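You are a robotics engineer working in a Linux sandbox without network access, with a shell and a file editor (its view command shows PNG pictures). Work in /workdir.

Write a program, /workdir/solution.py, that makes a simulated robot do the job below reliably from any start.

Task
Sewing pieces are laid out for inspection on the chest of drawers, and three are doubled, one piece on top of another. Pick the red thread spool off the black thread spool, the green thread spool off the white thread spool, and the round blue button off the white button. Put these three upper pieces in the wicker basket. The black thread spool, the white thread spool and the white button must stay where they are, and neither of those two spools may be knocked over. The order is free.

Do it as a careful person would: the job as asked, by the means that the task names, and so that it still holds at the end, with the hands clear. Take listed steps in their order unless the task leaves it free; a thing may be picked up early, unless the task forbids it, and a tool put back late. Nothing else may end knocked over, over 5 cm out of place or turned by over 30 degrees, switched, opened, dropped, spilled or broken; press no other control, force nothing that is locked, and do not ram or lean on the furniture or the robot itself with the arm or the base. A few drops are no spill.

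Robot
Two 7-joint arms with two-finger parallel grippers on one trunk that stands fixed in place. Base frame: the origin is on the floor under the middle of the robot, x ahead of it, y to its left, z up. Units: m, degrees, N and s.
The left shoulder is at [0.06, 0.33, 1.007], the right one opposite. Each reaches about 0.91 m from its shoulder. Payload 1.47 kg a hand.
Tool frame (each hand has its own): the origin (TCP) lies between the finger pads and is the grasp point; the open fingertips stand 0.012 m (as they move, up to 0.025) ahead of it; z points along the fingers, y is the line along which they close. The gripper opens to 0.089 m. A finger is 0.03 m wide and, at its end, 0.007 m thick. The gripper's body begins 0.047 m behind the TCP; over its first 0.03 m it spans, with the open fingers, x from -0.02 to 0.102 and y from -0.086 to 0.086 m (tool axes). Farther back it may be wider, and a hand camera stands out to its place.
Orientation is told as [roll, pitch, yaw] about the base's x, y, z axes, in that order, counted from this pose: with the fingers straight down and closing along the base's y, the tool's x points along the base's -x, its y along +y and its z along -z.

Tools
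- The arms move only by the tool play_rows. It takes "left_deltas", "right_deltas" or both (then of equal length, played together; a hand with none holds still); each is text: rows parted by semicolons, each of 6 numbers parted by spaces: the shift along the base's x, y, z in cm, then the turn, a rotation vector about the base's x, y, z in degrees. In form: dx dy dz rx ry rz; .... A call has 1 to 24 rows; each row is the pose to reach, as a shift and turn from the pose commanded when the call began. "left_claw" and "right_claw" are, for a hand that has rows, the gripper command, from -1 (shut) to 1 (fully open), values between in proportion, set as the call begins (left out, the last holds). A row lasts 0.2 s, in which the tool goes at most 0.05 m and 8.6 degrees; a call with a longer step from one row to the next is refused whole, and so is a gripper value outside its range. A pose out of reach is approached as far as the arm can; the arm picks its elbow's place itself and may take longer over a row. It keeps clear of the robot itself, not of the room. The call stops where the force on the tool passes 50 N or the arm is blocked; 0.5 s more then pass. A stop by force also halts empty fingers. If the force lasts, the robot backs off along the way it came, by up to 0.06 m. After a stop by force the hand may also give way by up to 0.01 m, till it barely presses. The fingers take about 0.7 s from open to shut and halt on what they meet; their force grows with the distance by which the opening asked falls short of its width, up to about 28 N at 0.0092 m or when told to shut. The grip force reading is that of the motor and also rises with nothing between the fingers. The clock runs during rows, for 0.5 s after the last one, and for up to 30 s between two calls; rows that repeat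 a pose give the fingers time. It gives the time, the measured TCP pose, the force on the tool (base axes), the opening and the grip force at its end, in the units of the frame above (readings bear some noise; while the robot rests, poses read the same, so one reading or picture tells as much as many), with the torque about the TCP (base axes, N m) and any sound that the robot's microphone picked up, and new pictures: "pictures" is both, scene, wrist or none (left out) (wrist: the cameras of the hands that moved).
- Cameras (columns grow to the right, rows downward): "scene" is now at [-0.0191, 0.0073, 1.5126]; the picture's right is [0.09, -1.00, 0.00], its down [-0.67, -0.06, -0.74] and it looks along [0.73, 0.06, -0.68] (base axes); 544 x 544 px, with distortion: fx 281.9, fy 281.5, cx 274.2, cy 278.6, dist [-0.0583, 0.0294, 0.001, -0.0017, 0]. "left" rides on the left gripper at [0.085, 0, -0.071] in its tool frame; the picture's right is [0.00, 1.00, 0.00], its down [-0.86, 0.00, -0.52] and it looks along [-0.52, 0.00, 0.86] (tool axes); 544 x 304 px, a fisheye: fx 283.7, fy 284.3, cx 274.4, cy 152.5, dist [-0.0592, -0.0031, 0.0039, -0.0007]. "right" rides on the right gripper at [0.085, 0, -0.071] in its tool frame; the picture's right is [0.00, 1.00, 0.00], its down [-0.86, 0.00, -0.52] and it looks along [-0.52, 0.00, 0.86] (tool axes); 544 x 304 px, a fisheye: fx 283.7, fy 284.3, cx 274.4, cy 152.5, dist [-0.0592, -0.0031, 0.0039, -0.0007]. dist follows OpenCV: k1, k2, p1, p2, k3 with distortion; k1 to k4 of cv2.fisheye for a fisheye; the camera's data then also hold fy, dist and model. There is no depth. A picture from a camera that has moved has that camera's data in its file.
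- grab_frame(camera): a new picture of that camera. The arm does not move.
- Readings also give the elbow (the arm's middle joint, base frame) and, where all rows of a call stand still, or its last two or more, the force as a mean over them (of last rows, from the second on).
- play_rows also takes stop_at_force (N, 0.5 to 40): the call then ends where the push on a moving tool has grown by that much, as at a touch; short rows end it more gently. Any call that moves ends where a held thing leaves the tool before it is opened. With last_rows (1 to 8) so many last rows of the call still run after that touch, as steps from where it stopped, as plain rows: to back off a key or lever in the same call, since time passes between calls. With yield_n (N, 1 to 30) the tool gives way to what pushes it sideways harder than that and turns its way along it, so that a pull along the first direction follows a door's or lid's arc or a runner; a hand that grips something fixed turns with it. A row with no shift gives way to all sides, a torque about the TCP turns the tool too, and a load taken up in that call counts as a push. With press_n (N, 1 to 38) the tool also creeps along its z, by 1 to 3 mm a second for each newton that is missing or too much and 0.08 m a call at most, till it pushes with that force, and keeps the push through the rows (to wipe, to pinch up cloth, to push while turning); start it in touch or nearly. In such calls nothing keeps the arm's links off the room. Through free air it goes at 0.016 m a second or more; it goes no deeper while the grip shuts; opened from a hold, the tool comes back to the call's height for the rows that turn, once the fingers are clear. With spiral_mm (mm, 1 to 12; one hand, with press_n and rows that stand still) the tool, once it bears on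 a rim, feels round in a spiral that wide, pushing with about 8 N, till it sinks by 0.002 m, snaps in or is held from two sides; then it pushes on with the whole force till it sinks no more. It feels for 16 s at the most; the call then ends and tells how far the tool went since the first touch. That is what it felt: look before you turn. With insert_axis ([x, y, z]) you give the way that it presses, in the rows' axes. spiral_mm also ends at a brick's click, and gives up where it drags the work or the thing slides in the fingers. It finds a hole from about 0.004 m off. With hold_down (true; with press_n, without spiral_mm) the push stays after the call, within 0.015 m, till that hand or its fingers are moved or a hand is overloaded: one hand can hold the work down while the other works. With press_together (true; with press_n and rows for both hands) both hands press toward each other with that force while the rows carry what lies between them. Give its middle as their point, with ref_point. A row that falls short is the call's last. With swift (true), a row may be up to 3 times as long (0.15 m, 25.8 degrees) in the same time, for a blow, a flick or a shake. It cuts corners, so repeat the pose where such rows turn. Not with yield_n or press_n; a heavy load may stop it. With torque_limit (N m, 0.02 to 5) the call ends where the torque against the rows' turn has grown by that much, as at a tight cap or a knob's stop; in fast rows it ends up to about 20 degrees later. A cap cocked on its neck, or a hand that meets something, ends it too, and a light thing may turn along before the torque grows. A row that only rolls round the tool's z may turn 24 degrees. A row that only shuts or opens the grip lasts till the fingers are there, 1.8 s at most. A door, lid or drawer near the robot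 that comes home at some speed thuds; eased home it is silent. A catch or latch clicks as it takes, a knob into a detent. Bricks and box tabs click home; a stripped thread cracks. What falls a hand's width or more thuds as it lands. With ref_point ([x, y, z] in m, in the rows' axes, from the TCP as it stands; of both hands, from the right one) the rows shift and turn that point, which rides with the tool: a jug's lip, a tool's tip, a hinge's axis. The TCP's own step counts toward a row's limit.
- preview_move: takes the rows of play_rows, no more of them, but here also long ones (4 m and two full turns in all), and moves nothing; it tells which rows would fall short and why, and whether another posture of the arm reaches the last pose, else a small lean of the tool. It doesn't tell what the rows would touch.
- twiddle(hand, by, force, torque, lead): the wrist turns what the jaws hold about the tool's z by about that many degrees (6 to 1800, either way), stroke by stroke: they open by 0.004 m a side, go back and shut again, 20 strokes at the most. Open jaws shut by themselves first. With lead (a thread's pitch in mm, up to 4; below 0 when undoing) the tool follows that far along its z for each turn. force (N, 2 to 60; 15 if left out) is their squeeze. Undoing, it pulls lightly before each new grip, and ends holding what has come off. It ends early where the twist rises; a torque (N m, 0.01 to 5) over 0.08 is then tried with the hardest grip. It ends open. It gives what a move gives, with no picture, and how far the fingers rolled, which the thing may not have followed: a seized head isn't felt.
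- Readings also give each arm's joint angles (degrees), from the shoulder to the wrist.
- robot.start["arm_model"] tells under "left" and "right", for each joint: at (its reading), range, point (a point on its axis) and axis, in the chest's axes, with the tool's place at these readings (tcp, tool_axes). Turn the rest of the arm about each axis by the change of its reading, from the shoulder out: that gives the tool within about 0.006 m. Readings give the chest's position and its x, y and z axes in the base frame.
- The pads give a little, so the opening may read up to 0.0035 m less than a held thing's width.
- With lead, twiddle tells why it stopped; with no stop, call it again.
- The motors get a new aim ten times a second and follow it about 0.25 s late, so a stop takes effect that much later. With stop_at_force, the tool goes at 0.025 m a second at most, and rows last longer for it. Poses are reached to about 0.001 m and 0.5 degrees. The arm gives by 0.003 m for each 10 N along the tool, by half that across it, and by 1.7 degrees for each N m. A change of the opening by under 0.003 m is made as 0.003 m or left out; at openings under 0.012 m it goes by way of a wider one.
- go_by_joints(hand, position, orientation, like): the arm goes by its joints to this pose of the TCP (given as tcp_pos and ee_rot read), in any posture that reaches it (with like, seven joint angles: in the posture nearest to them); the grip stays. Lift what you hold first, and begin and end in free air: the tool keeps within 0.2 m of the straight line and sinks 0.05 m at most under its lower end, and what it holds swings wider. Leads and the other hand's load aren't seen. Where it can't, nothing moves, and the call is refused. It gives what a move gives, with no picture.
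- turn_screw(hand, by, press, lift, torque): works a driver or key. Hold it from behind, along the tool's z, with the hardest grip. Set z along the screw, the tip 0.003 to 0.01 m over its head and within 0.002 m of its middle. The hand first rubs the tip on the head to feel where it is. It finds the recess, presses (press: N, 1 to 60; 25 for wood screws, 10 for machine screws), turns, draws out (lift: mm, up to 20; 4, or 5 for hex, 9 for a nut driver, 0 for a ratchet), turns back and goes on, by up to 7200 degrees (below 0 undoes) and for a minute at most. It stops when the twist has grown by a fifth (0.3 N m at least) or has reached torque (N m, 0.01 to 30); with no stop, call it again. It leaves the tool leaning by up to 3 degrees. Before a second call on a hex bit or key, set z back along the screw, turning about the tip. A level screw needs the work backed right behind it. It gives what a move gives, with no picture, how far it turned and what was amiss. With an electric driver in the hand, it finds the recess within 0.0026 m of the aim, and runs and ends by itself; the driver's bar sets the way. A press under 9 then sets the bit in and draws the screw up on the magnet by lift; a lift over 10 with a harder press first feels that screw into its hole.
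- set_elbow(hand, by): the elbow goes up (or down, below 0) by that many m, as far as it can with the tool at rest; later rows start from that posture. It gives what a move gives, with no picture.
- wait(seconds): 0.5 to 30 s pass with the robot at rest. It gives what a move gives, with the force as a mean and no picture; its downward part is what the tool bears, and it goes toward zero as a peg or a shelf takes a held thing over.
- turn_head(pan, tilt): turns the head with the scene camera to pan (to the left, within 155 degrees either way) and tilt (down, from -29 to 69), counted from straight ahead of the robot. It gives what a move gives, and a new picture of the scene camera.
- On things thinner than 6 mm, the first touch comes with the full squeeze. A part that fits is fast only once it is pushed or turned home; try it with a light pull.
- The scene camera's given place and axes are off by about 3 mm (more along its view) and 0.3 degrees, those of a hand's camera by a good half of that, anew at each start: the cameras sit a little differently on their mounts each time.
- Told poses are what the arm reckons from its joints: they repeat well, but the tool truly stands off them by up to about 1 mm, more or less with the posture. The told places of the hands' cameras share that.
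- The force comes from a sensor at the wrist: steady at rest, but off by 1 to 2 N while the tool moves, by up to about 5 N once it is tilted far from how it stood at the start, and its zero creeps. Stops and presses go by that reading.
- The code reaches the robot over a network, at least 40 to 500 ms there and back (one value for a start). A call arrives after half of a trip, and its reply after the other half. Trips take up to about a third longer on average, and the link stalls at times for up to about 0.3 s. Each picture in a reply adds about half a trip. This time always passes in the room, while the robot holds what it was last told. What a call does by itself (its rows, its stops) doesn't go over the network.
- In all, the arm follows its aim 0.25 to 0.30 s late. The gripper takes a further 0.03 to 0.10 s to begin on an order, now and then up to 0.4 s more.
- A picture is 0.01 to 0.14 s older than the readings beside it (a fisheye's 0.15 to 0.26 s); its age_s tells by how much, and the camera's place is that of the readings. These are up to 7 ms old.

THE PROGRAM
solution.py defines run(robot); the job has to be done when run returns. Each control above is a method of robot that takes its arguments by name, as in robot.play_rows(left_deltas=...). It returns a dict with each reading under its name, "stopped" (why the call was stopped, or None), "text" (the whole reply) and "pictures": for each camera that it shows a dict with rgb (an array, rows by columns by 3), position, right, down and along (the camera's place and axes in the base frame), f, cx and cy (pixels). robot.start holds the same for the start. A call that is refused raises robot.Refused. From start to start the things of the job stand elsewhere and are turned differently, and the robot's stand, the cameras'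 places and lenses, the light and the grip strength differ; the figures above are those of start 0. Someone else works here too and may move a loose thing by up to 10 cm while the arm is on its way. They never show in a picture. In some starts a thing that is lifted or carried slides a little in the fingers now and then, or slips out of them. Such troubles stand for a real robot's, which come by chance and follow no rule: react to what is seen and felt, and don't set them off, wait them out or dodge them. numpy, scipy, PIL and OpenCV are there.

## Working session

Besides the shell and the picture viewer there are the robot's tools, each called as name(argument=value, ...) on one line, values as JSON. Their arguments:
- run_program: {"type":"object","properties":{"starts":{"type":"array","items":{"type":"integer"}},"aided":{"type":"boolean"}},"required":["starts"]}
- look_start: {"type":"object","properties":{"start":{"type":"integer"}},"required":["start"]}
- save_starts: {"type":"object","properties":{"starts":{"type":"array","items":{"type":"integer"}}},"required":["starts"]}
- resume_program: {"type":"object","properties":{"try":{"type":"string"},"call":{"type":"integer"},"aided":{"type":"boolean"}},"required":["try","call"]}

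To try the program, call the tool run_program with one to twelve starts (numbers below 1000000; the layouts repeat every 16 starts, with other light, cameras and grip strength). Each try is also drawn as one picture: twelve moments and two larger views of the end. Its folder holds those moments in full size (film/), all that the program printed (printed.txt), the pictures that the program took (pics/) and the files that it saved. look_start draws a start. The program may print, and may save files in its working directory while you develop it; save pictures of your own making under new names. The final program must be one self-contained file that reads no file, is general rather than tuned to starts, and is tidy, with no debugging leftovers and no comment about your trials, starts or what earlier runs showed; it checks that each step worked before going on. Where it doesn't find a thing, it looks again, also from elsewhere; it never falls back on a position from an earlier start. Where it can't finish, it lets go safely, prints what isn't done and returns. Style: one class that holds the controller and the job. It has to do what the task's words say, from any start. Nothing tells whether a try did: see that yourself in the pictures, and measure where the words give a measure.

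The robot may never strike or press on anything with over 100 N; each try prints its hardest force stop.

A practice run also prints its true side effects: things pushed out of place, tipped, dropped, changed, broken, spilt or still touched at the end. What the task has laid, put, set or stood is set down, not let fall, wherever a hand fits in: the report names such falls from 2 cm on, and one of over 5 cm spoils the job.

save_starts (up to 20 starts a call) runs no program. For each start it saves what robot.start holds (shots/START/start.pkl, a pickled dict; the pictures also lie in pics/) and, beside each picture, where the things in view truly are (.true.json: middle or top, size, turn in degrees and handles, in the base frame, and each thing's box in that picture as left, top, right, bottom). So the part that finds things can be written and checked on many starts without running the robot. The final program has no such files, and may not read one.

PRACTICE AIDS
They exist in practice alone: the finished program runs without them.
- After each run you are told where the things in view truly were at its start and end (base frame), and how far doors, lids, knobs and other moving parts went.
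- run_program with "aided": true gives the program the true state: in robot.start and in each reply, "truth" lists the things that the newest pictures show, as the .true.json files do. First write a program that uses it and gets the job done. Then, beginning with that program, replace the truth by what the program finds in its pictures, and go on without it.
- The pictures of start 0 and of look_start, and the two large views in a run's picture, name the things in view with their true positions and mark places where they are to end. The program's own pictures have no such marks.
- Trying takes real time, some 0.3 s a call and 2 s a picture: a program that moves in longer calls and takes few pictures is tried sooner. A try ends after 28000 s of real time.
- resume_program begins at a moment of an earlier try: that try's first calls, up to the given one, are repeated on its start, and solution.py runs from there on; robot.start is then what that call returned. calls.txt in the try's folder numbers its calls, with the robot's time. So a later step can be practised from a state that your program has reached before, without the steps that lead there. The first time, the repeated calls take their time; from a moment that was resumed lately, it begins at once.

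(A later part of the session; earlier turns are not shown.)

run_program(starts=[48,49,51,53,54,58], aided=true)

```text
start 48: the program ran to its end; ended at 140 s after 56 calls; force stops 0; side effects: none; picture: runs/028_start48/film.png
truly, at the start (base frame, m): button middle [0.537, -0.15, 0.955], turned 180.0 degrees; peg basket middle [0.641, 0.134, 0.99], turned -93.0 degrees; thread spool middle [0.657, -0.13, 1.014], turned 180.0 degrees; thread spool middle [0.657, -0.23, 1.014], turned 180.0 degrees; thread spool middle [0.657, -0.13, 0.971], turned 180.0 degrees; thread spool middle [0.657, -0.23, 0.971], turned -180.0 degrees; clothes peg middle [0.626, 0.09, 0.963], turned 89.0 degrees; sprung jaw of the clothes peg middle [0.633, 0.096, 0.963], turned to -0.0 degrees (shut 0.0, open 16.0); clothes peg middle [0.644, 0.091, 0.963], turned 85.0 degrees; sprung jaw of the clothes peg middle [0.631, 0.169, 0.963], turned to -0.0 degrees (shut 0.0, open 16.0); sprung jaw of the clothes peg middle [0.651, 0.097, 0.963], turned to -0.0 degrees (shut 0.0, open 16.0); clothes peg middle [0.638, 0.174, 0.963], turned -94.0 degrees; clothes peg middle [0.661, 0.089, 0.963], turned 89.0 degrees; broken half button middle [0.559, -0.243, 0.952], turned -150.0 degrees; sprung jaw of the clothes peg middle [0.668, 0.094, 0.963], turned to -0.0 degrees (shut 0.0, open 16.0); clothes peg middle [0.649, 0.174, 0.963], turned 87.0 degrees
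truly, at the end (base frame, m): button middle [0.641, 0.135, 0.97], turned -151.0 degrees; peg basket middle [0.641, 0.134, 0.99], turned -93.0 degrees; thread spool middle [0.635, 0.092, 0.989], turned -163.0 degrees; thread spool middle [0.639, 0.177, 0.989], turned -120.0 degrees; thread spool middle [0.657, -0.13, 0.971], turned -180.0 degrees; thread spool middle [0.657, -0.23, 0.971], turned -180.0 degrees; button middle [0.537, -0.15, 0.952], turned 180.0 degrees; lint roller middle [0.577, -0.429, 0.976], turned -80.0 degrees; roll of the lint roller middle [0.586, -0.482, 0.976], turned to -0.0 degrees (shut 0.0, open 360.0); broken half button middle [0.559, -0.243, 0.952], turned -150.0 degrees; sprung jaw of the clothes peg middle [0.588, 0.19, 0.963], turned to -0.0 degrees (shut 0.0, open 16.0); clothes peg middle [0.598, 0.182, 0.963], turned 89.0 degrees; sprung jaw of the clothes peg middle [0.605, 0.188, 0.963], turned to -0.0 degrees (shut 0.0, open 16.0); button middle [0.657, -0.322, 0.952], turned -80.0 degrees; button middle [0.662, -0.352, 0.952], turned -130.0 degrees; sprung jaw of the clothes peg middle [0.614, 0.171, 0.963], turned to -0.0 degrees (shut 0.0, open 16.0)
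truly, parts that move: sprung jaw of the clothes peg turns from 0 (shut) to 16 (open) degrees: -0 at the start, -0 to -0 on the way, -0 at the end; sprung jaw of the clothes peg turns from 0 (shut) to 16 (open) degrees: -0 at the start, -0 to -0 on the way, -0 at the end; sprung jaw of the clothes peg turns from 0 (shut) to 16 (open) degrees: -0 at the start, -0 to -0 on the way, -0 at the end; sprung jaw of the clothes peg turns from 0 (shut) to 16 (open) degrees: -0 at the start, -0 to -0 on the way, -0 at the end; roll of the lint roller turns from 0 (shut) to 360 (open) degrees: -0 at the start, -0 to -0 on the way, -0 at the end; sprung jaw of the clothes peg turns from 0 (shut) to 16 (open) degrees: -0 at the start, -0 to -0 on the way, -0 at the end; sprung jaw of the clothes peg turns from 0 (shut) to 16 (open) degrees: -0 at the start, -0 to -0 on the way, -0 at the end; sprung jaw of the clothes peg turns from 0 (shut) to 16 (open) degrees: -0 at the start, -0 to -0 on the way, -0 at the end
Setback: forced drop
Done: all three upper pieces are in the basket.

start 49: the program ran to its end; ended at 158 s after 56 calls; force stops 0; side effects: none; picture: runs/028_start49/film.png
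truly, at the start (base frame, m): button middle [0.57, -0.052, 0.955], turned 180.0 degrees; peg basket middle [0.761, 0.138, 0.99], turned 80.0 degrees; thread spool middle [0.69, -0.032, 1.014], turned 180.0 degrees; thread spool middle [0.69, -0.132, 1.014], turned 180.0 degrees; thread spool middle [0.69, -0.032, 0.971], turned 180.0 degrees; thread spool middle [0.69, -0.132, 0.971], turned 180.0 degrees; broken half button middle [0.592, -0.145, 0.952], turned -150.0 degrees
truly, at the end (base frame, m): button middle [0.796, 0.159, 0.97], turned -160.0 degrees; peg basket middle [0.761, 0.138, 0.99], turned 80.0 degrees; thread spool middle [0.756, 0.141, 0.989], turned -98.0 degrees; thread spool middle [0.785, 0.111, 0.989], turned -162.0 degrees; thread spool middle [0.69, -0.032, 0.971], turned -180.0 degrees; thread spool middle [0.69, -0.132, 0.971], turned 180.0 degrees; button middle [0.57, -0.052, 0.952], turned 180.0 degrees; lint roller middle [0.577, -0.429, 0.976], turned -80.0 degrees; roll of the lint roller middle [0.586, -0.482, 0.976], turned to -0.0 degrees (shut 0.0, open 360.0); broken half button middle [0.592, -0.145, 0.952], turned -150.0 degrees; button middle [0.695, -0.254, 0.952], turned -130.0 degrees; button middle [0.69, -0.224, 0.952], turned -80.0 degrees; clothes peg middle [0.729, 0.184, 0.963], turned -99.0 degrees; thread spool middle [0.79, -0.475, 1.431], turned -60.0 degrees; sprung jaw of the clothes peg middle [0.739, 0.18, 0.963], turned to -0.0 degrees (shut 0.0, open 16.0); clothes peg middle [0.746, 0.185, 0.963], turned -97.0 degrees
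truly, parts that move: roll of the lint roller turns from 0 (shut) to 360 (open) degrees: -0 at the start, -0 to -0 on the way, -0 at the end; sprung jaw of the clothes peg turns from 0 (shut) to 16 (open) degrees: -0 at the start, -0 to -0 on the way, -0 at the end; sprung jaw of the clothes peg turns from 0 (shut) to 16 (open) degrees: -0 at the start, -0 to -0 on the way, -0 at the end; sprung jaw of the clothes peg turns from 0 (shut) to 16 (open) degrees: -0 at the start, -0 to -0 on the way, -0 at the end; sprung jaw of the clothes peg turns from 0 (shut) to 16 (open) degrees: -0 at the start, -0 to -0 on the way, -0 at the end; sprung jaw of the clothes peg turns from 0 (shut) to 16 (open) degrees: -0 at the start, -0 to -0 on the way, -0 at the end; sprung jaw of the clothes peg turns from 0 (shut) to 16 (open) degrees: -0 at the start, -0 to -0 on the way, -0 at the end; top chest drawer slides from 0 (shut) to 343 (open) mm: 0 at the start, 0 to 0 on the way, 0 at the end
Setback: forced drop
Done: all three upper pieces are in the basket.

start 51: the program ran to its end; ended at 149 s after 56 calls; force stops 0; side effects: none; picture: runs/028_start51/film.png
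truly, at the start (base frame, m): button middle [0.532, -0.15, 0.955], turned 180.0 degrees; peg basket middle [0.708, 0.105, 0.99], turned 148.0 degrees; thread spool middle [0.652, -0.13, 1.014], turned 180.0 degrees; thread spool middle [0.652, -0.23, 1.014], turned 180.0 degrees; thread spool middle [0.652, -0.13, 0.971], turned 180.0 degrees; thread spool middle [0.652, -0.23, 0.971], turned -180.0 degrees; broken half button middle [0.554, -0.243, 0.952], turned -150.0 degrees; lint roller middle [0.577, -0.429, 0.976], turned -80.0 degrees
truly, at the end (base frame, m): peg basket middle [0.708, 0.105, 0.99], turned 148.0 degrees; thread spool middle [0.647, 0.141, 0.989], turned -178.0 degrees; thread spool middle [0.672, 0.119, 0.992], turned -144.0 degrees; thread spool middle [0.652, -0.13, 0.971], turned -180.0 degrees; thread spool middle [0.652, -0.23, 0.971], turned -180.0 degrees; button middle [0.532, -0.15, 0.952], turned -180.0 degrees; lint roller middle [0.577, -0.429, 0.976], turned -80.0 degrees; roll of the lint roller middle [0.586, -0.482, 0.976], turned to -0.0 degrees (shut 0.0, open 360.0); broken half button middle [0.554, -0.243, 0.952], turned -150.0 degrees; button middle [0.657, -0.352, 0.952], turned -130.0 degrees; button middle [0.652, -0.322, 0.952], turned -80.0 degrees; sprung jaw of the clothes peg middle [0.687, 0.173, 0.963], turned to -0.0 degrees (shut 0.0, open 16.0); clothes peg middle [0.688, 0.164, 0.963], turned 149.0 degrees; clothes peg middle [0.701, 0.176, 0.963], turned 147.0 degrees; sprung jaw of the clothes peg middle [0.7, 0.185, 0.963], turned to -0.0 degrees (shut 0.0, open 16.0); lid middle [0.792, -0.18, 1.16], turned 180.0 degrees
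truly, parts that move: roll of the lint roller turns from 0 (shut) to 360 (open) degrees: -0 at the start, -0 to -0 on the way, -0 at the end; sprung jaw of the clothes peg turns from 0 (shut) to 16 (open) degrees: -0 at the start, -0 to -0 on the way, -0 at the end; sprung jaw of the clothes peg turns from 0 (shut) to 16 (open) degrees: -0 at the start, -0 to -0 on the way, -0 at the end; sprung jaw of the clothes peg turns from 0 (shut) to 16 (open) degrees: -0 at the start, -0 to -0 on the way, -0 at the end; sprung jaw of the clothes peg turns from 0 (shut) to 16 (open) degrees: -0 at the start, -0 to -0 on the way, -0 at the end; top chest drawer slides from 0 (shut) to 343 (open) mm: 0 at the start, 0 to 0 on the way, 0 at the end; sprung jaw of the clothes peg turns from 0 (shut) to 16 (open) degrees: -0 at the start, -0 to -0 on the way, -0 at the end; sprung jaw of the clothes peg turns from 0 (shut) to 16 (open) degrees: -0 at the start, -0 to -0 on the way, -0 at the end
Setback: forced drop
Done: all three upper pieces are in the basket.

start 53: the program ran to its end; ended at 169 s after 63 calls; force stops 0; side effects: none; picture: runs/028_start53/film.png
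truly, at the start (base frame, m): button middle [0.57, -0.043, 0.955], turned 180.0 degrees; peg basket middle [0.689, 0.171, 0.99], turned 150.0 degrees; thread spool middle [0.69, -0.023, 1.014], turned 180.0 degrees; thread spool middle [0.69, -0.123, 1.014], turned 180.0 degrees; thread spool middle [0.69, -0.023, 0.971], turned 180.0 degrees; thread spool middle [0.69, -0.123, 0.971], turned 180.0 degrees; broken half button middle [0.592, -0.136, 0.952], turned -150.0 degrees
truly, at the end (base frame, m): button middle [0.664, 0.177, 0.97], turned -126.0 degrees; peg basket middle [0.689, 0.171, 0.99], turned 150.0 degrees; thread spool middle [0.704, 0.153, 0.989], turned -120.0 degrees; thread spool middle [0.607, 0.213, 0.985], turned 174.0 degrees; thread spool middle [0.69, -0.024, 0.971], turned -180.0 degrees; thread spool middle [0.69, -0.123, 0.971], turned 180.0 degrees; button middle [0.57, -0.043, 0.952], turned 180.0 degrees; lint roller middle [0.577, -0.379, 0.976], turned -80.0 degrees; roll of the lint roller middle [0.586, -0.432, 0.976], turned to -0.0 degrees (shut 0.0, open 360.0); clothes peg middle [0.667, 0.229, 0.963], turned 151.0 degrees; sprung jaw of the clothes peg middle [0.665, 0.238, 0.963], turned to -0.0 degrees (shut 0.0, open 16.0); clothes peg middle [0.679, 0.242, 0.963], turned 149.0 degrees; sprung jaw of the clothes peg middle [0.678, 0.25, 0.963], turned to -0.0 degrees (shut 0.0, open 16.0); sprung jaw of the clothes peg middle [0.666, 0.209, 0.963], turned to -0.0 degrees (shut 0.0, open 16.0); clothes peg middle [0.664, 0.218, 0.963], turned -31.0 degrees; clothes peg middle [0.657, 0.203, 0.963], turned -27.0 degrees
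truly, parts that move: roll of the lint roller turns from 0 (shut) to 360 (open) degrees: -0 at the start, -0 to -0 on the way, -0 at the end; sprung jaw of the clothes peg turns from 0 (shut) to 16 (open) degrees: -0 at the start, -0 to -0 on the way, -0 at the end; sprung jaw of the clothes peg turns from 0 (shut) to 16 (open) degrees: -0 at the start, -0 to -0 on the way, -0 at the end; sprung jaw of the clothes peg turns from 0 (shut) to 16 (open) degrees: -0 at the start, -0 to -0 on the way, -0 at the end; sprung jaw of the clothes peg turns from 0 (shut) to 16 (open) degrees: -0 at the start, -0 to -0 on the way, -0 at the end; sprung jaw of the clothes peg turns from 0 (shut) to 16 (open) degrees: -0 at the start, -0 to -0 on the way, -0 at the end; sprung jaw of the clothes peg turns from 0 (shut) to 16 (open) degrees: -0 at the start, -0 to -0 on the way, -0 at the end; sprung jaw of the clothes peg turns from 0 (shut) to 16 (open) degrees: -0 at the start, -0 to -0 on the way, -0 at the end
Setback: forced drop
Setback: the left hand did not get to where it was sent
Setback: the left hand did not get to where it was sent
Done: all three upper pieces are in the basket.

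start 54: the program ran to its end; ended at 155 s after 56 calls; force stops 0; side effects: none; picture: runs/028_start54/film.png
truly, at the start (base frame, m): button middle [0.563, -0.1, 0.955], turned 180.0 degrees; peg basket middle [0.686, 0.202, 0.99], turned 159.0 degrees; thread spool middle [0.683, -0.08, 1.014], turned 180.0 degrees; thread spool middle [0.683, -0.18, 1.014], turned 180.0 degrees; thread spool middle [0.683, -0.08, 0.971], turned 180.0 degrees; thread spool middle [0.683, -0.18, 0.971], turned 180.0 degrees; broken half button middle [0.585, -0.193, 0.952], turned -150.0 degrees; sprung jaw of the clothes peg middle [0.637, 0.171, 0.963], turned to -0.0 degrees (shut 0.0, open 16.0); clothes peg middle [0.634, 0.179, 0.963], turned -21.0 degrees; sprung jaw of the clothes peg middle [0.64, 0.188, 0.963], turned to -0.0 degrees (shut 0.0, open 16.0); clothes peg middle [0.637, 0.196, 0.963], turned -19.0 degrees; sprung jaw of the clothes peg middle [0.647, 0.204, 0.963], turned to -0.0 degrees (shut 0.0, open 16.0); clothes peg middle [0.645, 0.212, 0.963], turned -22.0 degrees; sprung jaw of the clothes peg middle [0.652, 0.22, 0.963], turned to -0.0 degrees (shut 0.0, open 16.0); clothes peg middle [0.649, 0.229, 0.963], turned -19.0 degrees; sprung jaw of the clothes peg middle [0.658, 0.236, 0.963], turned to -0.0 degrees (shut 0.0, open 16.0)
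truly, at the end (base frame, m): button middle [0.697, 0.23, 0.966], turned -96.0 degrees; peg basket middle [0.686, 0.202, 0.99], turned 159.0 degrees; thread spool middle [0.721, 0.188, 0.989], turned -159.0 degrees; thread spool middle [0.63, 0.218, 0.989], turned -160.0 degrees; thread spool middle [0.683, -0.08, 0.971], turned 180.0 degrees; thread spool middle [0.683, -0.18, 0.971], turned 180.0 degrees; button middle [0.563, -0.1, 0.952], turned 180.0 degrees; lint roller middle [0.627, -0.379, 0.976], turned -80.0 degrees; roll of the lint roller middle [0.636, -0.432, 0.976], turned to -0.0 degrees (shut 0.0, open 360.0); clothes peg middle [0.655, 0.256, 0.963], turned 160.0 degrees; sprung jaw of the clothes peg middle [0.652, 0.264, 0.963], turned to -0.0 degrees (shut 0.0, open 16.0); clothes peg middle [0.665, 0.27, 0.963], turned 158.0 degrees; sprung jaw of the clothes peg middle [0.663, 0.279, 0.963], turned to -0.0 degrees (shut 0.0, open 16.0); clothes peg middle [0.654, 0.245, 0.963], turned -22.0 degrees; sprung jaw of the clothes peg middle [0.657, 0.237, 0.963], turned to -0.0 degrees (shut 0.0, open 16.0); clothes peg middle [0.649, 0.229, 0.963], turned -19.0 degrees
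truly, parts that move: sprung jaw of the clothes peg turns from 0 (shut) to 16 (open) degrees: -0 at the start, -0 to -0 on the way, -0 at the end; sprung jaw of the clothes peg turns from 0 (shut) to 16 (open) degrees: -0 at the start, -0 to -0 on the way, -0 at the end; sprung jaw of the clothes peg turns from 0 (shut) to 16 (open) degrees: -0 at the start, -0 to -0 on the way, -0 at the end; sprung jaw of the clothes peg turns from 0 (shut) to 16 (open) degrees: -0 at the start, -0 to -0 on the way, -0 at the end; sprung jaw of the clothes peg turns from 0 (shut) to 16 (open) degrees: -0 at the start, -0 to -0 on the way, -0 at the end; roll of the lint roller turns from 0 (shut) to 360 (open) degrees: -0 at the start, -0 to -0 on the way, -0 at the end; sprung jaw of the clothes peg turns from 0 (shut) to 16 (open) degrees: -0 at the start, -0 to -0 on the way, -0 at the end; sprung jaw of the clothes peg turns from 0 (shut) to 16 (open) degrees: -0 at the start, -0 to -0 on the way, -0 at the end
Setback: forced drop
Done: all three upper pieces are in the basket.

start 58: the program ran to its end; ended at 149 s after 55 calls; force stops 0; side effects: none; picture: runs/028_start58/film.png
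truly, at the start (base frame, m): button middle [0.57, -0.005, 0.955], turned 180.0 degrees; peg basket middle [0.656, 0.166, 0.99], turned 14.0 degrees; thread spool middle [0.69, 0.015, 1.014], turned 180.0 degrees; thread spool middle [0.69, -0.085, 1.014], turned 180.0 degrees; thread spool middle [0.69, 0.015, 0.971], turned 180.0 degrees; thread spool middle [0.69, -0.085, 0.971], turned 180.0 degrees; broken half button middle [0.592, -0.098, 0.952], turned -150.0 degrees; sprung jaw of the clothes peg middle [0.593, 0.198, 0.963], turned to -0.0 degrees (shut 0.0, open 16.0); clothes peg middle [0.6, 0.193, 0.963], turned -166.0 degrees; sprung jaw of the clothes peg middle [0.6, 0.182, 0.963], turned to -0.0 degrees (shut 0.0, open 16.0); sprung jaw of the clothes peg middle [0.597, 0.216, 0.963], turned to -0.0 degrees (shut 0.0, open 16.0); clothes peg middle [0.607, 0.177, 0.963], turned -168.0 degrees; clothes peg middle [0.604, 0.212, 0.963], turned -164.0 degrees; sprung jaw of the clothes peg middle [0.608, 0.167, 0.963], turned to -0.0 degrees (shut 0.0, open 16.0); clothes peg middle [0.616, 0.162, 0.963], turned -166.0 degrees; sprung jaw of the clothes peg middle [0.615, 0.115, 0.963], turned to -0.0 degrees (shut 0.0, open 16.0)
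truly, at the end (base frame, m): button middle [0.633, 0.163, 0.97], turned -143.0 degrees; peg basket middle [0.656, 0.166, 0.99], turned 14.0 degrees; thread spool middle [0.677, 0.176, 0.989], turned -178.0 degrees; thread spool middle [0.586, 0.154, 0.989], turned -153.0 degrees; thread spool middle [0.69, 0.015, 0.971], turned 180.0 degrees; thread spool middle [0.69, -0.085, 0.971], turned 180.0 degrees; button middle [0.571, -0.005, 0.952], turned -180.0 degrees; lint roller middle [0.577, -0.429, 0.976], turned -80.0 degrees; roll of the lint roller middle [0.586, -0.482, 0.976], turned to -0.0 degrees (shut 0.0, open 360.0); sprung jaw of the clothes peg middle [0.593, 0.198, 0.963], turned to -0.0 degrees (shut 0.0, open 16.0); clothes peg middle [0.6, 0.193, 0.963], turned -166.0 degrees; sprung jaw of the clothes peg middle [0.6, 0.183, 0.963], turned to -0.0 degrees (shut 0.0, open 16.0); clothes peg middle [0.607, 0.177, 0.963], turned -168.0 degrees; sprung jaw of the clothes peg middle [0.607, 0.166, 0.963], turned to -0.0 degrees (shut 0.0, open 16.0); clothes peg middle [0.615, 0.161, 0.963], turned -166.0 degrees; clothes peg middle [0.619, 0.151, 0.963], turned 14.0 degrees
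truly, parts that move: sprung jaw of the clothes peg turns from 0 (shut) to 16 (open) degrees: -0 at the start, -0 to -0 on the way, -0 at the end; sprung jaw of the clothes peg turns from 0 (shut) to 16 (open) degrees: -0 at the start, -0 to -0 on the way, -0 at the end; sprung jaw of the clothes peg turns from 0 (shut) to 16 (open) degrees: -0 at the start, -0 to -0 on the way, -0 at the end; sprung jaw of the clothes peg turns from 0 (shut) to 16 (open) degrees: -0 at the start, -0 to -0 on the way, -0 at the end; sprung jaw of the clothes peg turns from 0 (shut) to 16 (open) degrees: -0 at the start, -0 to -0 on the way, -0 at the end; roll of the lint roller turns from 0 (shut) to 360 (open) degrees: -0 at the start, -0 to -0 on the way, -0 at the end; sprung jaw of the clothes peg turns from 0 (shut) to 16 (open) degrees: -0 at the start, -0 to -0 on the way, -0 at the end; sprung jaw of the clothes peg turns from 0 (shut) to 16 (open) degrees: -0 at the start, -0 to -0 on the way, -0 at the end
Setback: forced drop
Done: all three upper pieces are in the basket.
```

```bash
cd /workdir/dev; wc -l job.py; cat job.py | sed -n 1,330p
```

```text
906 job.py
"""Lifts the upper piece off three doubled sewing pieces and sets each down in the wicker basket.

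A hand's pose is (x, y, z, heading, tilt): its fingers lean from straight down by `tilt` degrees
toward `heading`, they close level, and the hand's camera rides on the far, upper side.
The basket's pose is (x, y, turn). The upper pieces go by their colours.
"""
import itertools

import cv2
import numpy as np
from scipy.ndimage import binary_erosion
from scipy.optimize import minimize
from scipy.spatial.transform import Rotation

# The furniture and the things of the job (m).
TOP = 0.95
CHEST_X, CHEST_Y = (0.46, 0.94), (-0.60, 0.40)
SHELF_FRONT, SHELF_UNDERSIDE = 0.70, 1.385
SPOOL_RADIUS, SPOOL_HEIGHT = 0.014, 0.043
BUTTON_RADIUS, BUTTON_HEIGHT = 0.011, 0.0035
BASKET_RIM, BASKET_BASE = (0.130, 0.090), (0.110, 0.070)
RIM_LEVEL, PEG_LEVEL = TOP + 0.080, TOP + 0.018
UPPER = {"blue": "blue button", "red": "red thread spool", "green": "green thread spool"}
LOWER = {"blue": "white button", "red": "black thread spool", "green": "white thread spool"}

# The robot.
FULL_OPENING, EMPTY = 0.0888, 0.0015
FINGER_HALF_WIDTH = 0.015
WRIST_LENGTH, WRIST_OFFSET, ARM_LENGTH = 0.247, 0.076, 0.640
FINGERS_DOWN = np.diag([-1.0, 1.0, -1.0])
PARK = {"left": (0.46, 0.33, 1.22, -35, 68), "right": (0.46, -0.37, 1.22, 32, 68)}
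TRAVEL_LEVEL = RIM_LEVEL + 0.058

ROUNDS, ATTEMPTS = 16, 6


class SewingJob:
    def __init__(self, robot):
        self.robot = robot
        self.state = robot.start
        chest = np.array(robot.start["chest position"])
        self.shoulders = {hand: chest + robot.start["arm_model"][hand]["point"][0] for hand in PARK}
        self.cast = {}  # each camera's colour cast
        self.views = []  # the pictures taken since things were last touched
        self.basket = None
        self.basket_drawn = False  # whether it was drawn aside to make room
        self.clutter = None  # points on the other things that stand on the chest
        self.places = {}  # the middle of each upper piece that was found
        self.stored = set()  # the upper pieces that were seen in the basket
        self.uncovered = {}  # the upper face of each lower piece that was laid bare
        self.load = None  # the piece between the fingers
        self.entries = {}  # the pose from which each hand last went down
        self.missed = {colour: [] for colour in UPPER}  # the headings of grasps that came to nothing

    # ------------------------------------------------------------------ the job

    def run(self):
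        attempts = dict.fromkeys(UPPER, 0)
        self.unfold()
        for remaining in reversed(range(ROUNDS)):
            try:
                self.clear_hands()
                self.survey()
                waiting = [colour for colour in UPPER
                           if colour in self.places and colour not in self.stored and attempts[colour] < ATTEMPTS]
                if not (waiting and remaining):
                    break
                colour = min(waiting, key=lambda colour: attempts[colour] // 2)
                attempts[colour] += 1
                self.pick(colour)
                self.put_in_basket()
            except (RuntimeError, self.robot.Refused) as setback:
                print(f"Setback: {setback}")
                self.views = []
        self.report()

    def report(self):
        faults = [f"the {UPPER[colour]} is not seen in the basket" for colour in UPPER if colour not in self.stored]
        faults += [f"the {LOWER[colour]} is not where it was" for colour, face in self.uncovered.items()
                   if self.is_bare(face)]
        print(f"Not done: {'; '.join(faults)}." if faults else "Done: all three upper pieces are in the basket.")

    def survey(self):
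        """Finds the basket, the clutter and the pieces; looks from elsewhere for what it misses."""
        self.move_hands(PARK, opening=dict.fromkeys(PARK, FULL_OPENING), pictures="both")
        overview = self.views[-3:]
        self.basket = self.find_basket(overview)
        if self.basket is None and not self.search(self.chest_viewpoints(), self.basket_shows):
            raise RuntimeError("the basket is not found")
        self.clutter = self.find_clutter(overview)
        self.places = {}
        if not self.pieces_show():
            self.search(self.viewpoints_over(self.basket[:2]) + self.chest_viewpoints(), self.pieces_show)
        dbg("survey", self.state["time"], self.basket.round(3), {k: v.round(4) for k, v in self.places.items()}, self.stored)

    def search(self, viewpoints, found):
        """Looks from one viewpoint after another till `found` says so, and parks the hands again."""
        success = False
        for hand, pose in viewpoints:
            self.move_hands({**PARK, hand: pose}, pictures="wrist")
            success = found()
            if success:
                break
        self.move_hands(PARK)
        return success

    def viewpoints_over(self, point):
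        """The poses, with room and within reach, from which the nearer hand's camera looks down on a point."""
        hand = "left" if point[1] > -0.05 else "right"
        poses = [self.shifted(np.array([*point[:2], RIM_LEVEL + 0.16, self.bearing(hand, point) + turn, 50]), back=0.08)
                 for turn in (0, 35, -35)]
        return [(hand, pose) for pose in poses
                if self.spare_reach(hand, pose) > 0 and self.room(pose, FULL_OPENING, self.obstacles()) > 0.02]

    @staticmethod
    def chest_viewpoints():
        return [("left", (0.60, 0.25, 1.20, -10, 55)), ("left", (0.52, 0.05, 1.20, -20, 45)),
                ("right", (0.52, -0.20, 1.20, 10, 45)), ("right", (0.60, -0.38, 1.20, 0, 55))]

    def basket_shows(self):
        self.basket = self.find_basket(self.views[-2:])
        return self.basket is not None

    def pieces_show(self):
        """Updates the places of the upper pieces; tells whether all are accounted for."""
        for colour in UPPER.keys() - self.places.keys():
            place = self.find_in_basket(colour)
            if place is not None:
                self.stored.add(colour)
            elif colour not in self.stored:
                place = self.find_on_chest(colour)
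            if place is not None:
                self.places[colour] = place
        return len(self.stored | self.places.keys()) == len(UPPER)

    def pick(self, colour):
        """Goes over a piece, measures it from there, grips it and lifts it."""
        piece = self.piece_at(colour, self.places[colour])
        if colour != "blue" and not piece["stacked"]:
            self.search(self.viewpoints_over(piece["middle"]),
                        lambda: self.measure_lying(piece) or self.measure_upright(piece, 0.018))
        hand, grasp = self.plan_grasp(piece)
        if grasp is None:
            self.make_room(piece)
            raise RuntimeError(f"no hand can bring the {UPPER[colour]} to the basket from where it lies")
        dbg("pick", piece["colour"], hand, grasp.round(3), piece["stacked"], piece["turn"])
        self.missed[colour].append(grasp[3])
        self.travel(hand, self.hover(hand, grasp), self.opening(piece, grasp))
        if self.basket_shift(self.find_basket(self.views[-2:], otherwise=self.basket)) > 0.025:
            raise RuntimeError("the basket was moved")
        grasp = self.aim(piece, grasp, 0.018)
        grasp = (self.grip_button if colour == "blue" else self.grip_spool)(hand, piece, grasp)
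        self.lift(hand, piece, grasp)
        self.missed[colour] = []

    def make_room(self, piece):
        """Draws the basket by its far wall 3 cm away from a piece that has fallen close to it, but only once."""
        local = self.to_basket(piece["middle"])
        outside = np.abs(local) - BASKET_RIM
        if self.basket_drawn or outside.max() > 0.07:
            return
        away = -np.sign(local) * (outside == outside.max())
        spots = [self.from_basket(self.basket, away * np.add(BASKET_RIM, beyond)) for beyond in (-0.05, 0.005)]
        start, end = (np.array([*spot, RIM_LEVEL, self.bearing("left", spots[0]), 30]) for spot in spots)
        self.travel("left", self.at_level(start, TRAVEL_LEVEL), 0.0)
        self.lower("left", start)
        self.basket_drawn = True
        self.play({"left": end}, step=0.004, touch=10.0)
        self.move("left", start, step=0.02)

    def grip_button(self, hand, piece, grasp):
        """Touches the chest astride the button, and closes the fingers at the right height as counted from there."""
        opening = self.opening(piece, grasp)
        expected = TOP + self.finger_depth(grasp[4], opening)
        self.lower(hand, self.at_level(grasp, expected + 0.012), pictures="wrist")
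        if not self.measure_standing(dict(piece), 0.008):
            raise RuntimeError("the blue button is no longer there")
        if not self.touch_down(hand, self.at_level(grasp, expected - 0.005), 2.5):
            raise RuntimeError("the fingers did not reach the chest")
        error = self.pose(hand)[2] - expected
        dbg("touch", round(error, 4))
        if abs(error) > 0.002:
            raise RuntimeError("the fingers met something beside the button")
        grasp = self.shifted(grasp, up=error)
        for _ in range(ATTEMPTS):
            self.move(hand, grasp, opening={hand: opening})
            self.close_on(hand, piece, grasp)
            if abs(self.pose(hand)[2] - grasp[2]) < 0.0005 or not piece["stacked"]:
                break
        return grasp

    def grip_spool(self, hand, piece, grasp):
        """Measures the spool once more from close by, and closes the fingers on it."""
        lying = piece["turn"] is not None
        self.lower(hand, self.withdrawn(grasp, 0.035 if lying else 0), pictures="wrist")
        grasp = self.aim(piece, grasp, 0.008)
        if not lying:
            self.move(hand, grasp, step=0.005)
        elif self.touch_down(hand, grasp, 2.5, step=0.004) and self.pose(hand)[2] > grasp[2] + 0.004:
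            raise RuntimeError(f"the fingers met something beside the {UPPER[piece['colour']]}")
        self.close_on(hand, piece, grasp)
        return grasp

    def close_on(self, hand, piece, grasp):
        """Shuts the fingers and checks the width of what they hold; a button may be caught by its faces."""
        width = self.width(piece, grasp)
        self.grip(hand, 0.0)
        dbg("gripped", self.state[hand + "_gripper_width"], self.state[hand + "_contact_force"], (self.pose(hand) - grasp).round(4))
        least = EMPTY if piece["colour"] == "blue" else width - 0.005
        if not least < self.state[hand + "_gripper_width"] < width + 0.005:
            self.grip(hand, self.opening(piece, grasp))
            raise RuntimeError(f"the fingers did not close on the {UPPER[piece['colour']]}")

    def lift(self, hand, piece, grasp):
        """Lifts the gripped piece; checks that it is held and that the one under it stayed."""
        colour = piece["colour"]
        self.load = dict(piece, hand=hand, grasp=grasp, width=self.state[hand + "_gripper_width"])
        del self.places[colour]
        if piece["stacked"]:
            self.uncovered.setdefault(colour, piece["middle"] - [0, 0, piece["height"] / 2])
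        self.move(hand, self.shifted(grasp, up=0.015), step=0.005)
        self.move(hand, self.hover(hand, grasp), step=0.025, pictures="wrist")
        self.check_load()
        if colour == "blue" and piece["stacked"] and self.is_bare(self.uncovered[colour]):
            raise RuntimeError("the white button came along")

    def put_in_basket(self):
        """Carries the load over the basket, lowers it till it touches and lets go."""
        load, hand, blocked = self.load, self.load["hand"], []
        for _ in range(ATTEMPTS):
            drop = self.plan_drop(hand, load, load["grasp"], blocked)[1]
            if drop is None:
                break
            over = self.at_level(drop, TRAVEL_LEVEL)
            self.travel(hand, over, load["width"])
            self.check_load()
            if not self.basket_is_in_place(hand, over):
                continue
            dbg("drop", drop.round(3), self.basket.round(3))
            if not self.touch_down(hand, self.shifted(drop, up=0.012), 3.0, step=0.005):
                self.touch_down(hand, self.shifted(drop, up=-0.012), 1.5)
            dbg("set down", round(self.pose(hand)[2] - drop[2], 4))
            self.check_load()
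            if self.pose(hand)[2] < drop[2] + 0.018:
                self.let_go()
                self.move(hand, over, step=0.02, pictures="wrist")
                return
            blocked.append(drop[:2])
            self.move(hand, over, step=0.02)
        raise RuntimeError(f"no way into the basket is found for the {UPPER[load['colour']]}")

    def basket_is_in_place(self, hand, over):
        """Measures the basket again from over it, or else from farther back; tells whether it is where it was."""
        seen = self.find_basket(self.views[-2:])
        if seen is None:
            self.move_hands({**PARK, hand: self.shifted(np.array([*over[:4], 50]), back=0.06, up=0.04)}, pictures="wrist")
            self.basket = self.find_basket(self.views[-2:], otherwise=self.basket)
            return False
        if self.basket_shift(seen) > 0.014:
            dbg("basket moved", (seen - self.basket).round(3))
            self.basket = seen
            return False
        return True

    def is_loaded(self):
        load = self.load
        return load is not None and self.state[load["hand"] + "_gripper_width"] > max(load["width"] - 0.007, EMPTY)

    def check_load(self):
        if not self.is_loaded():
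            raise RuntimeError(f"the {UPPER[self.load['colour']]} slipped out of the fingers")

    def let_go(self):
        self.grip(self.load["hand"], self.load["width"] + 0.014)
        self.load = None

    def clear_hands(self):
        """Brings the hands up the way they came, and puts back what one of them still holds."""
        self.rise()
        if self.is_loaded():
            hand, grasp = self.load["hand"], self.load["grasp"]
            self.travel(hand, self.hover(hand, grasp), self.load["width"])
            if not self.touch_down(hand, self.shifted(grasp, up=0.015), 3.0, step=0.005):
                self.touch_down(hand, self.shifted(grasp, up=-0.002), 1.5)
            self.let_go()
            self.rise()
        self.load = None

    def rise(self):
        for hand, entry in self.entries.items():
            if self.pose(hand)[2] < TRAVEL_LEVEL - 0.005:
                self.play({hand: entry}, step=0.02)

    # ------------------------------------------------------------------ planning

    def piece_at(self, colour, place):
        """Describes the piece at this place as an upright cylinder; one that lies is later given a turn."""
        if colour == "blue":
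            radius, height = BUTTON_RADIUS, BUTTON_HEIGHT
            stacked = np.hypot(*(place - self.uncovered.get(colour, place))[:2]) < BUTTON_RADIUS
        else:
            radius, height, stacked = SPOOL_RADIUS, SPOOL_HEIGHT, place[2] > TOP + SPOOL_HEIGHT
        middle = np.array([*place[:2], TOP + height * (1.5 if stacked else 0.5)])
        return dict(colour=colour, middle=middle, radius=radius, height=height, stacked=stacked, turn=None)

    @staticmethod
    def circle(radius, count=16):
        angles = np.linspace(0, 2 * np.pi, count, endpoint=False)
        return radius * np.c_[np.cos(angles), np.sin(angles), np.zeros(count)]

    def rims(self, piece):
        """Points round the two ends of a piece."""
        points = np.vstack([self.circle(piece["radius"]) + [0, 0, end * piece["height"]] for end in (-0.5, 0.5)])
        if piece["turn"] is not None:
            points = Rotation.from_euler("yz", [90, piece["turn"]], degrees=True).apply(points)
        return piece["middle"] + points

    def width(self, piece, pose):
        """The piece's size along the line on which the fingers close."""
        end_to_end = piece["turn"] is not None and 45 < (pose[3] - piece["turn"]) % 180 < 135
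        return piece["height"] if end_to_end else 2 * piece["radius"]

    def opening(self, piece, pose):
        return self.width(piece, pose) + (0.012 if piece["colour"] == "blue" else 0.022)

    def grasp_pose(self, piece, heading, tilt):
        """The pose in which the closed pads hold the piece and nothing under it."""
        pose = np.array([*piece["middle"], heading, tilt])
        if piece["colour"] != "blue" and piece["turn"] is None:
            return self.shifted(pose, up=SPOOL_HEIGHT / 2 - 0.005)
```

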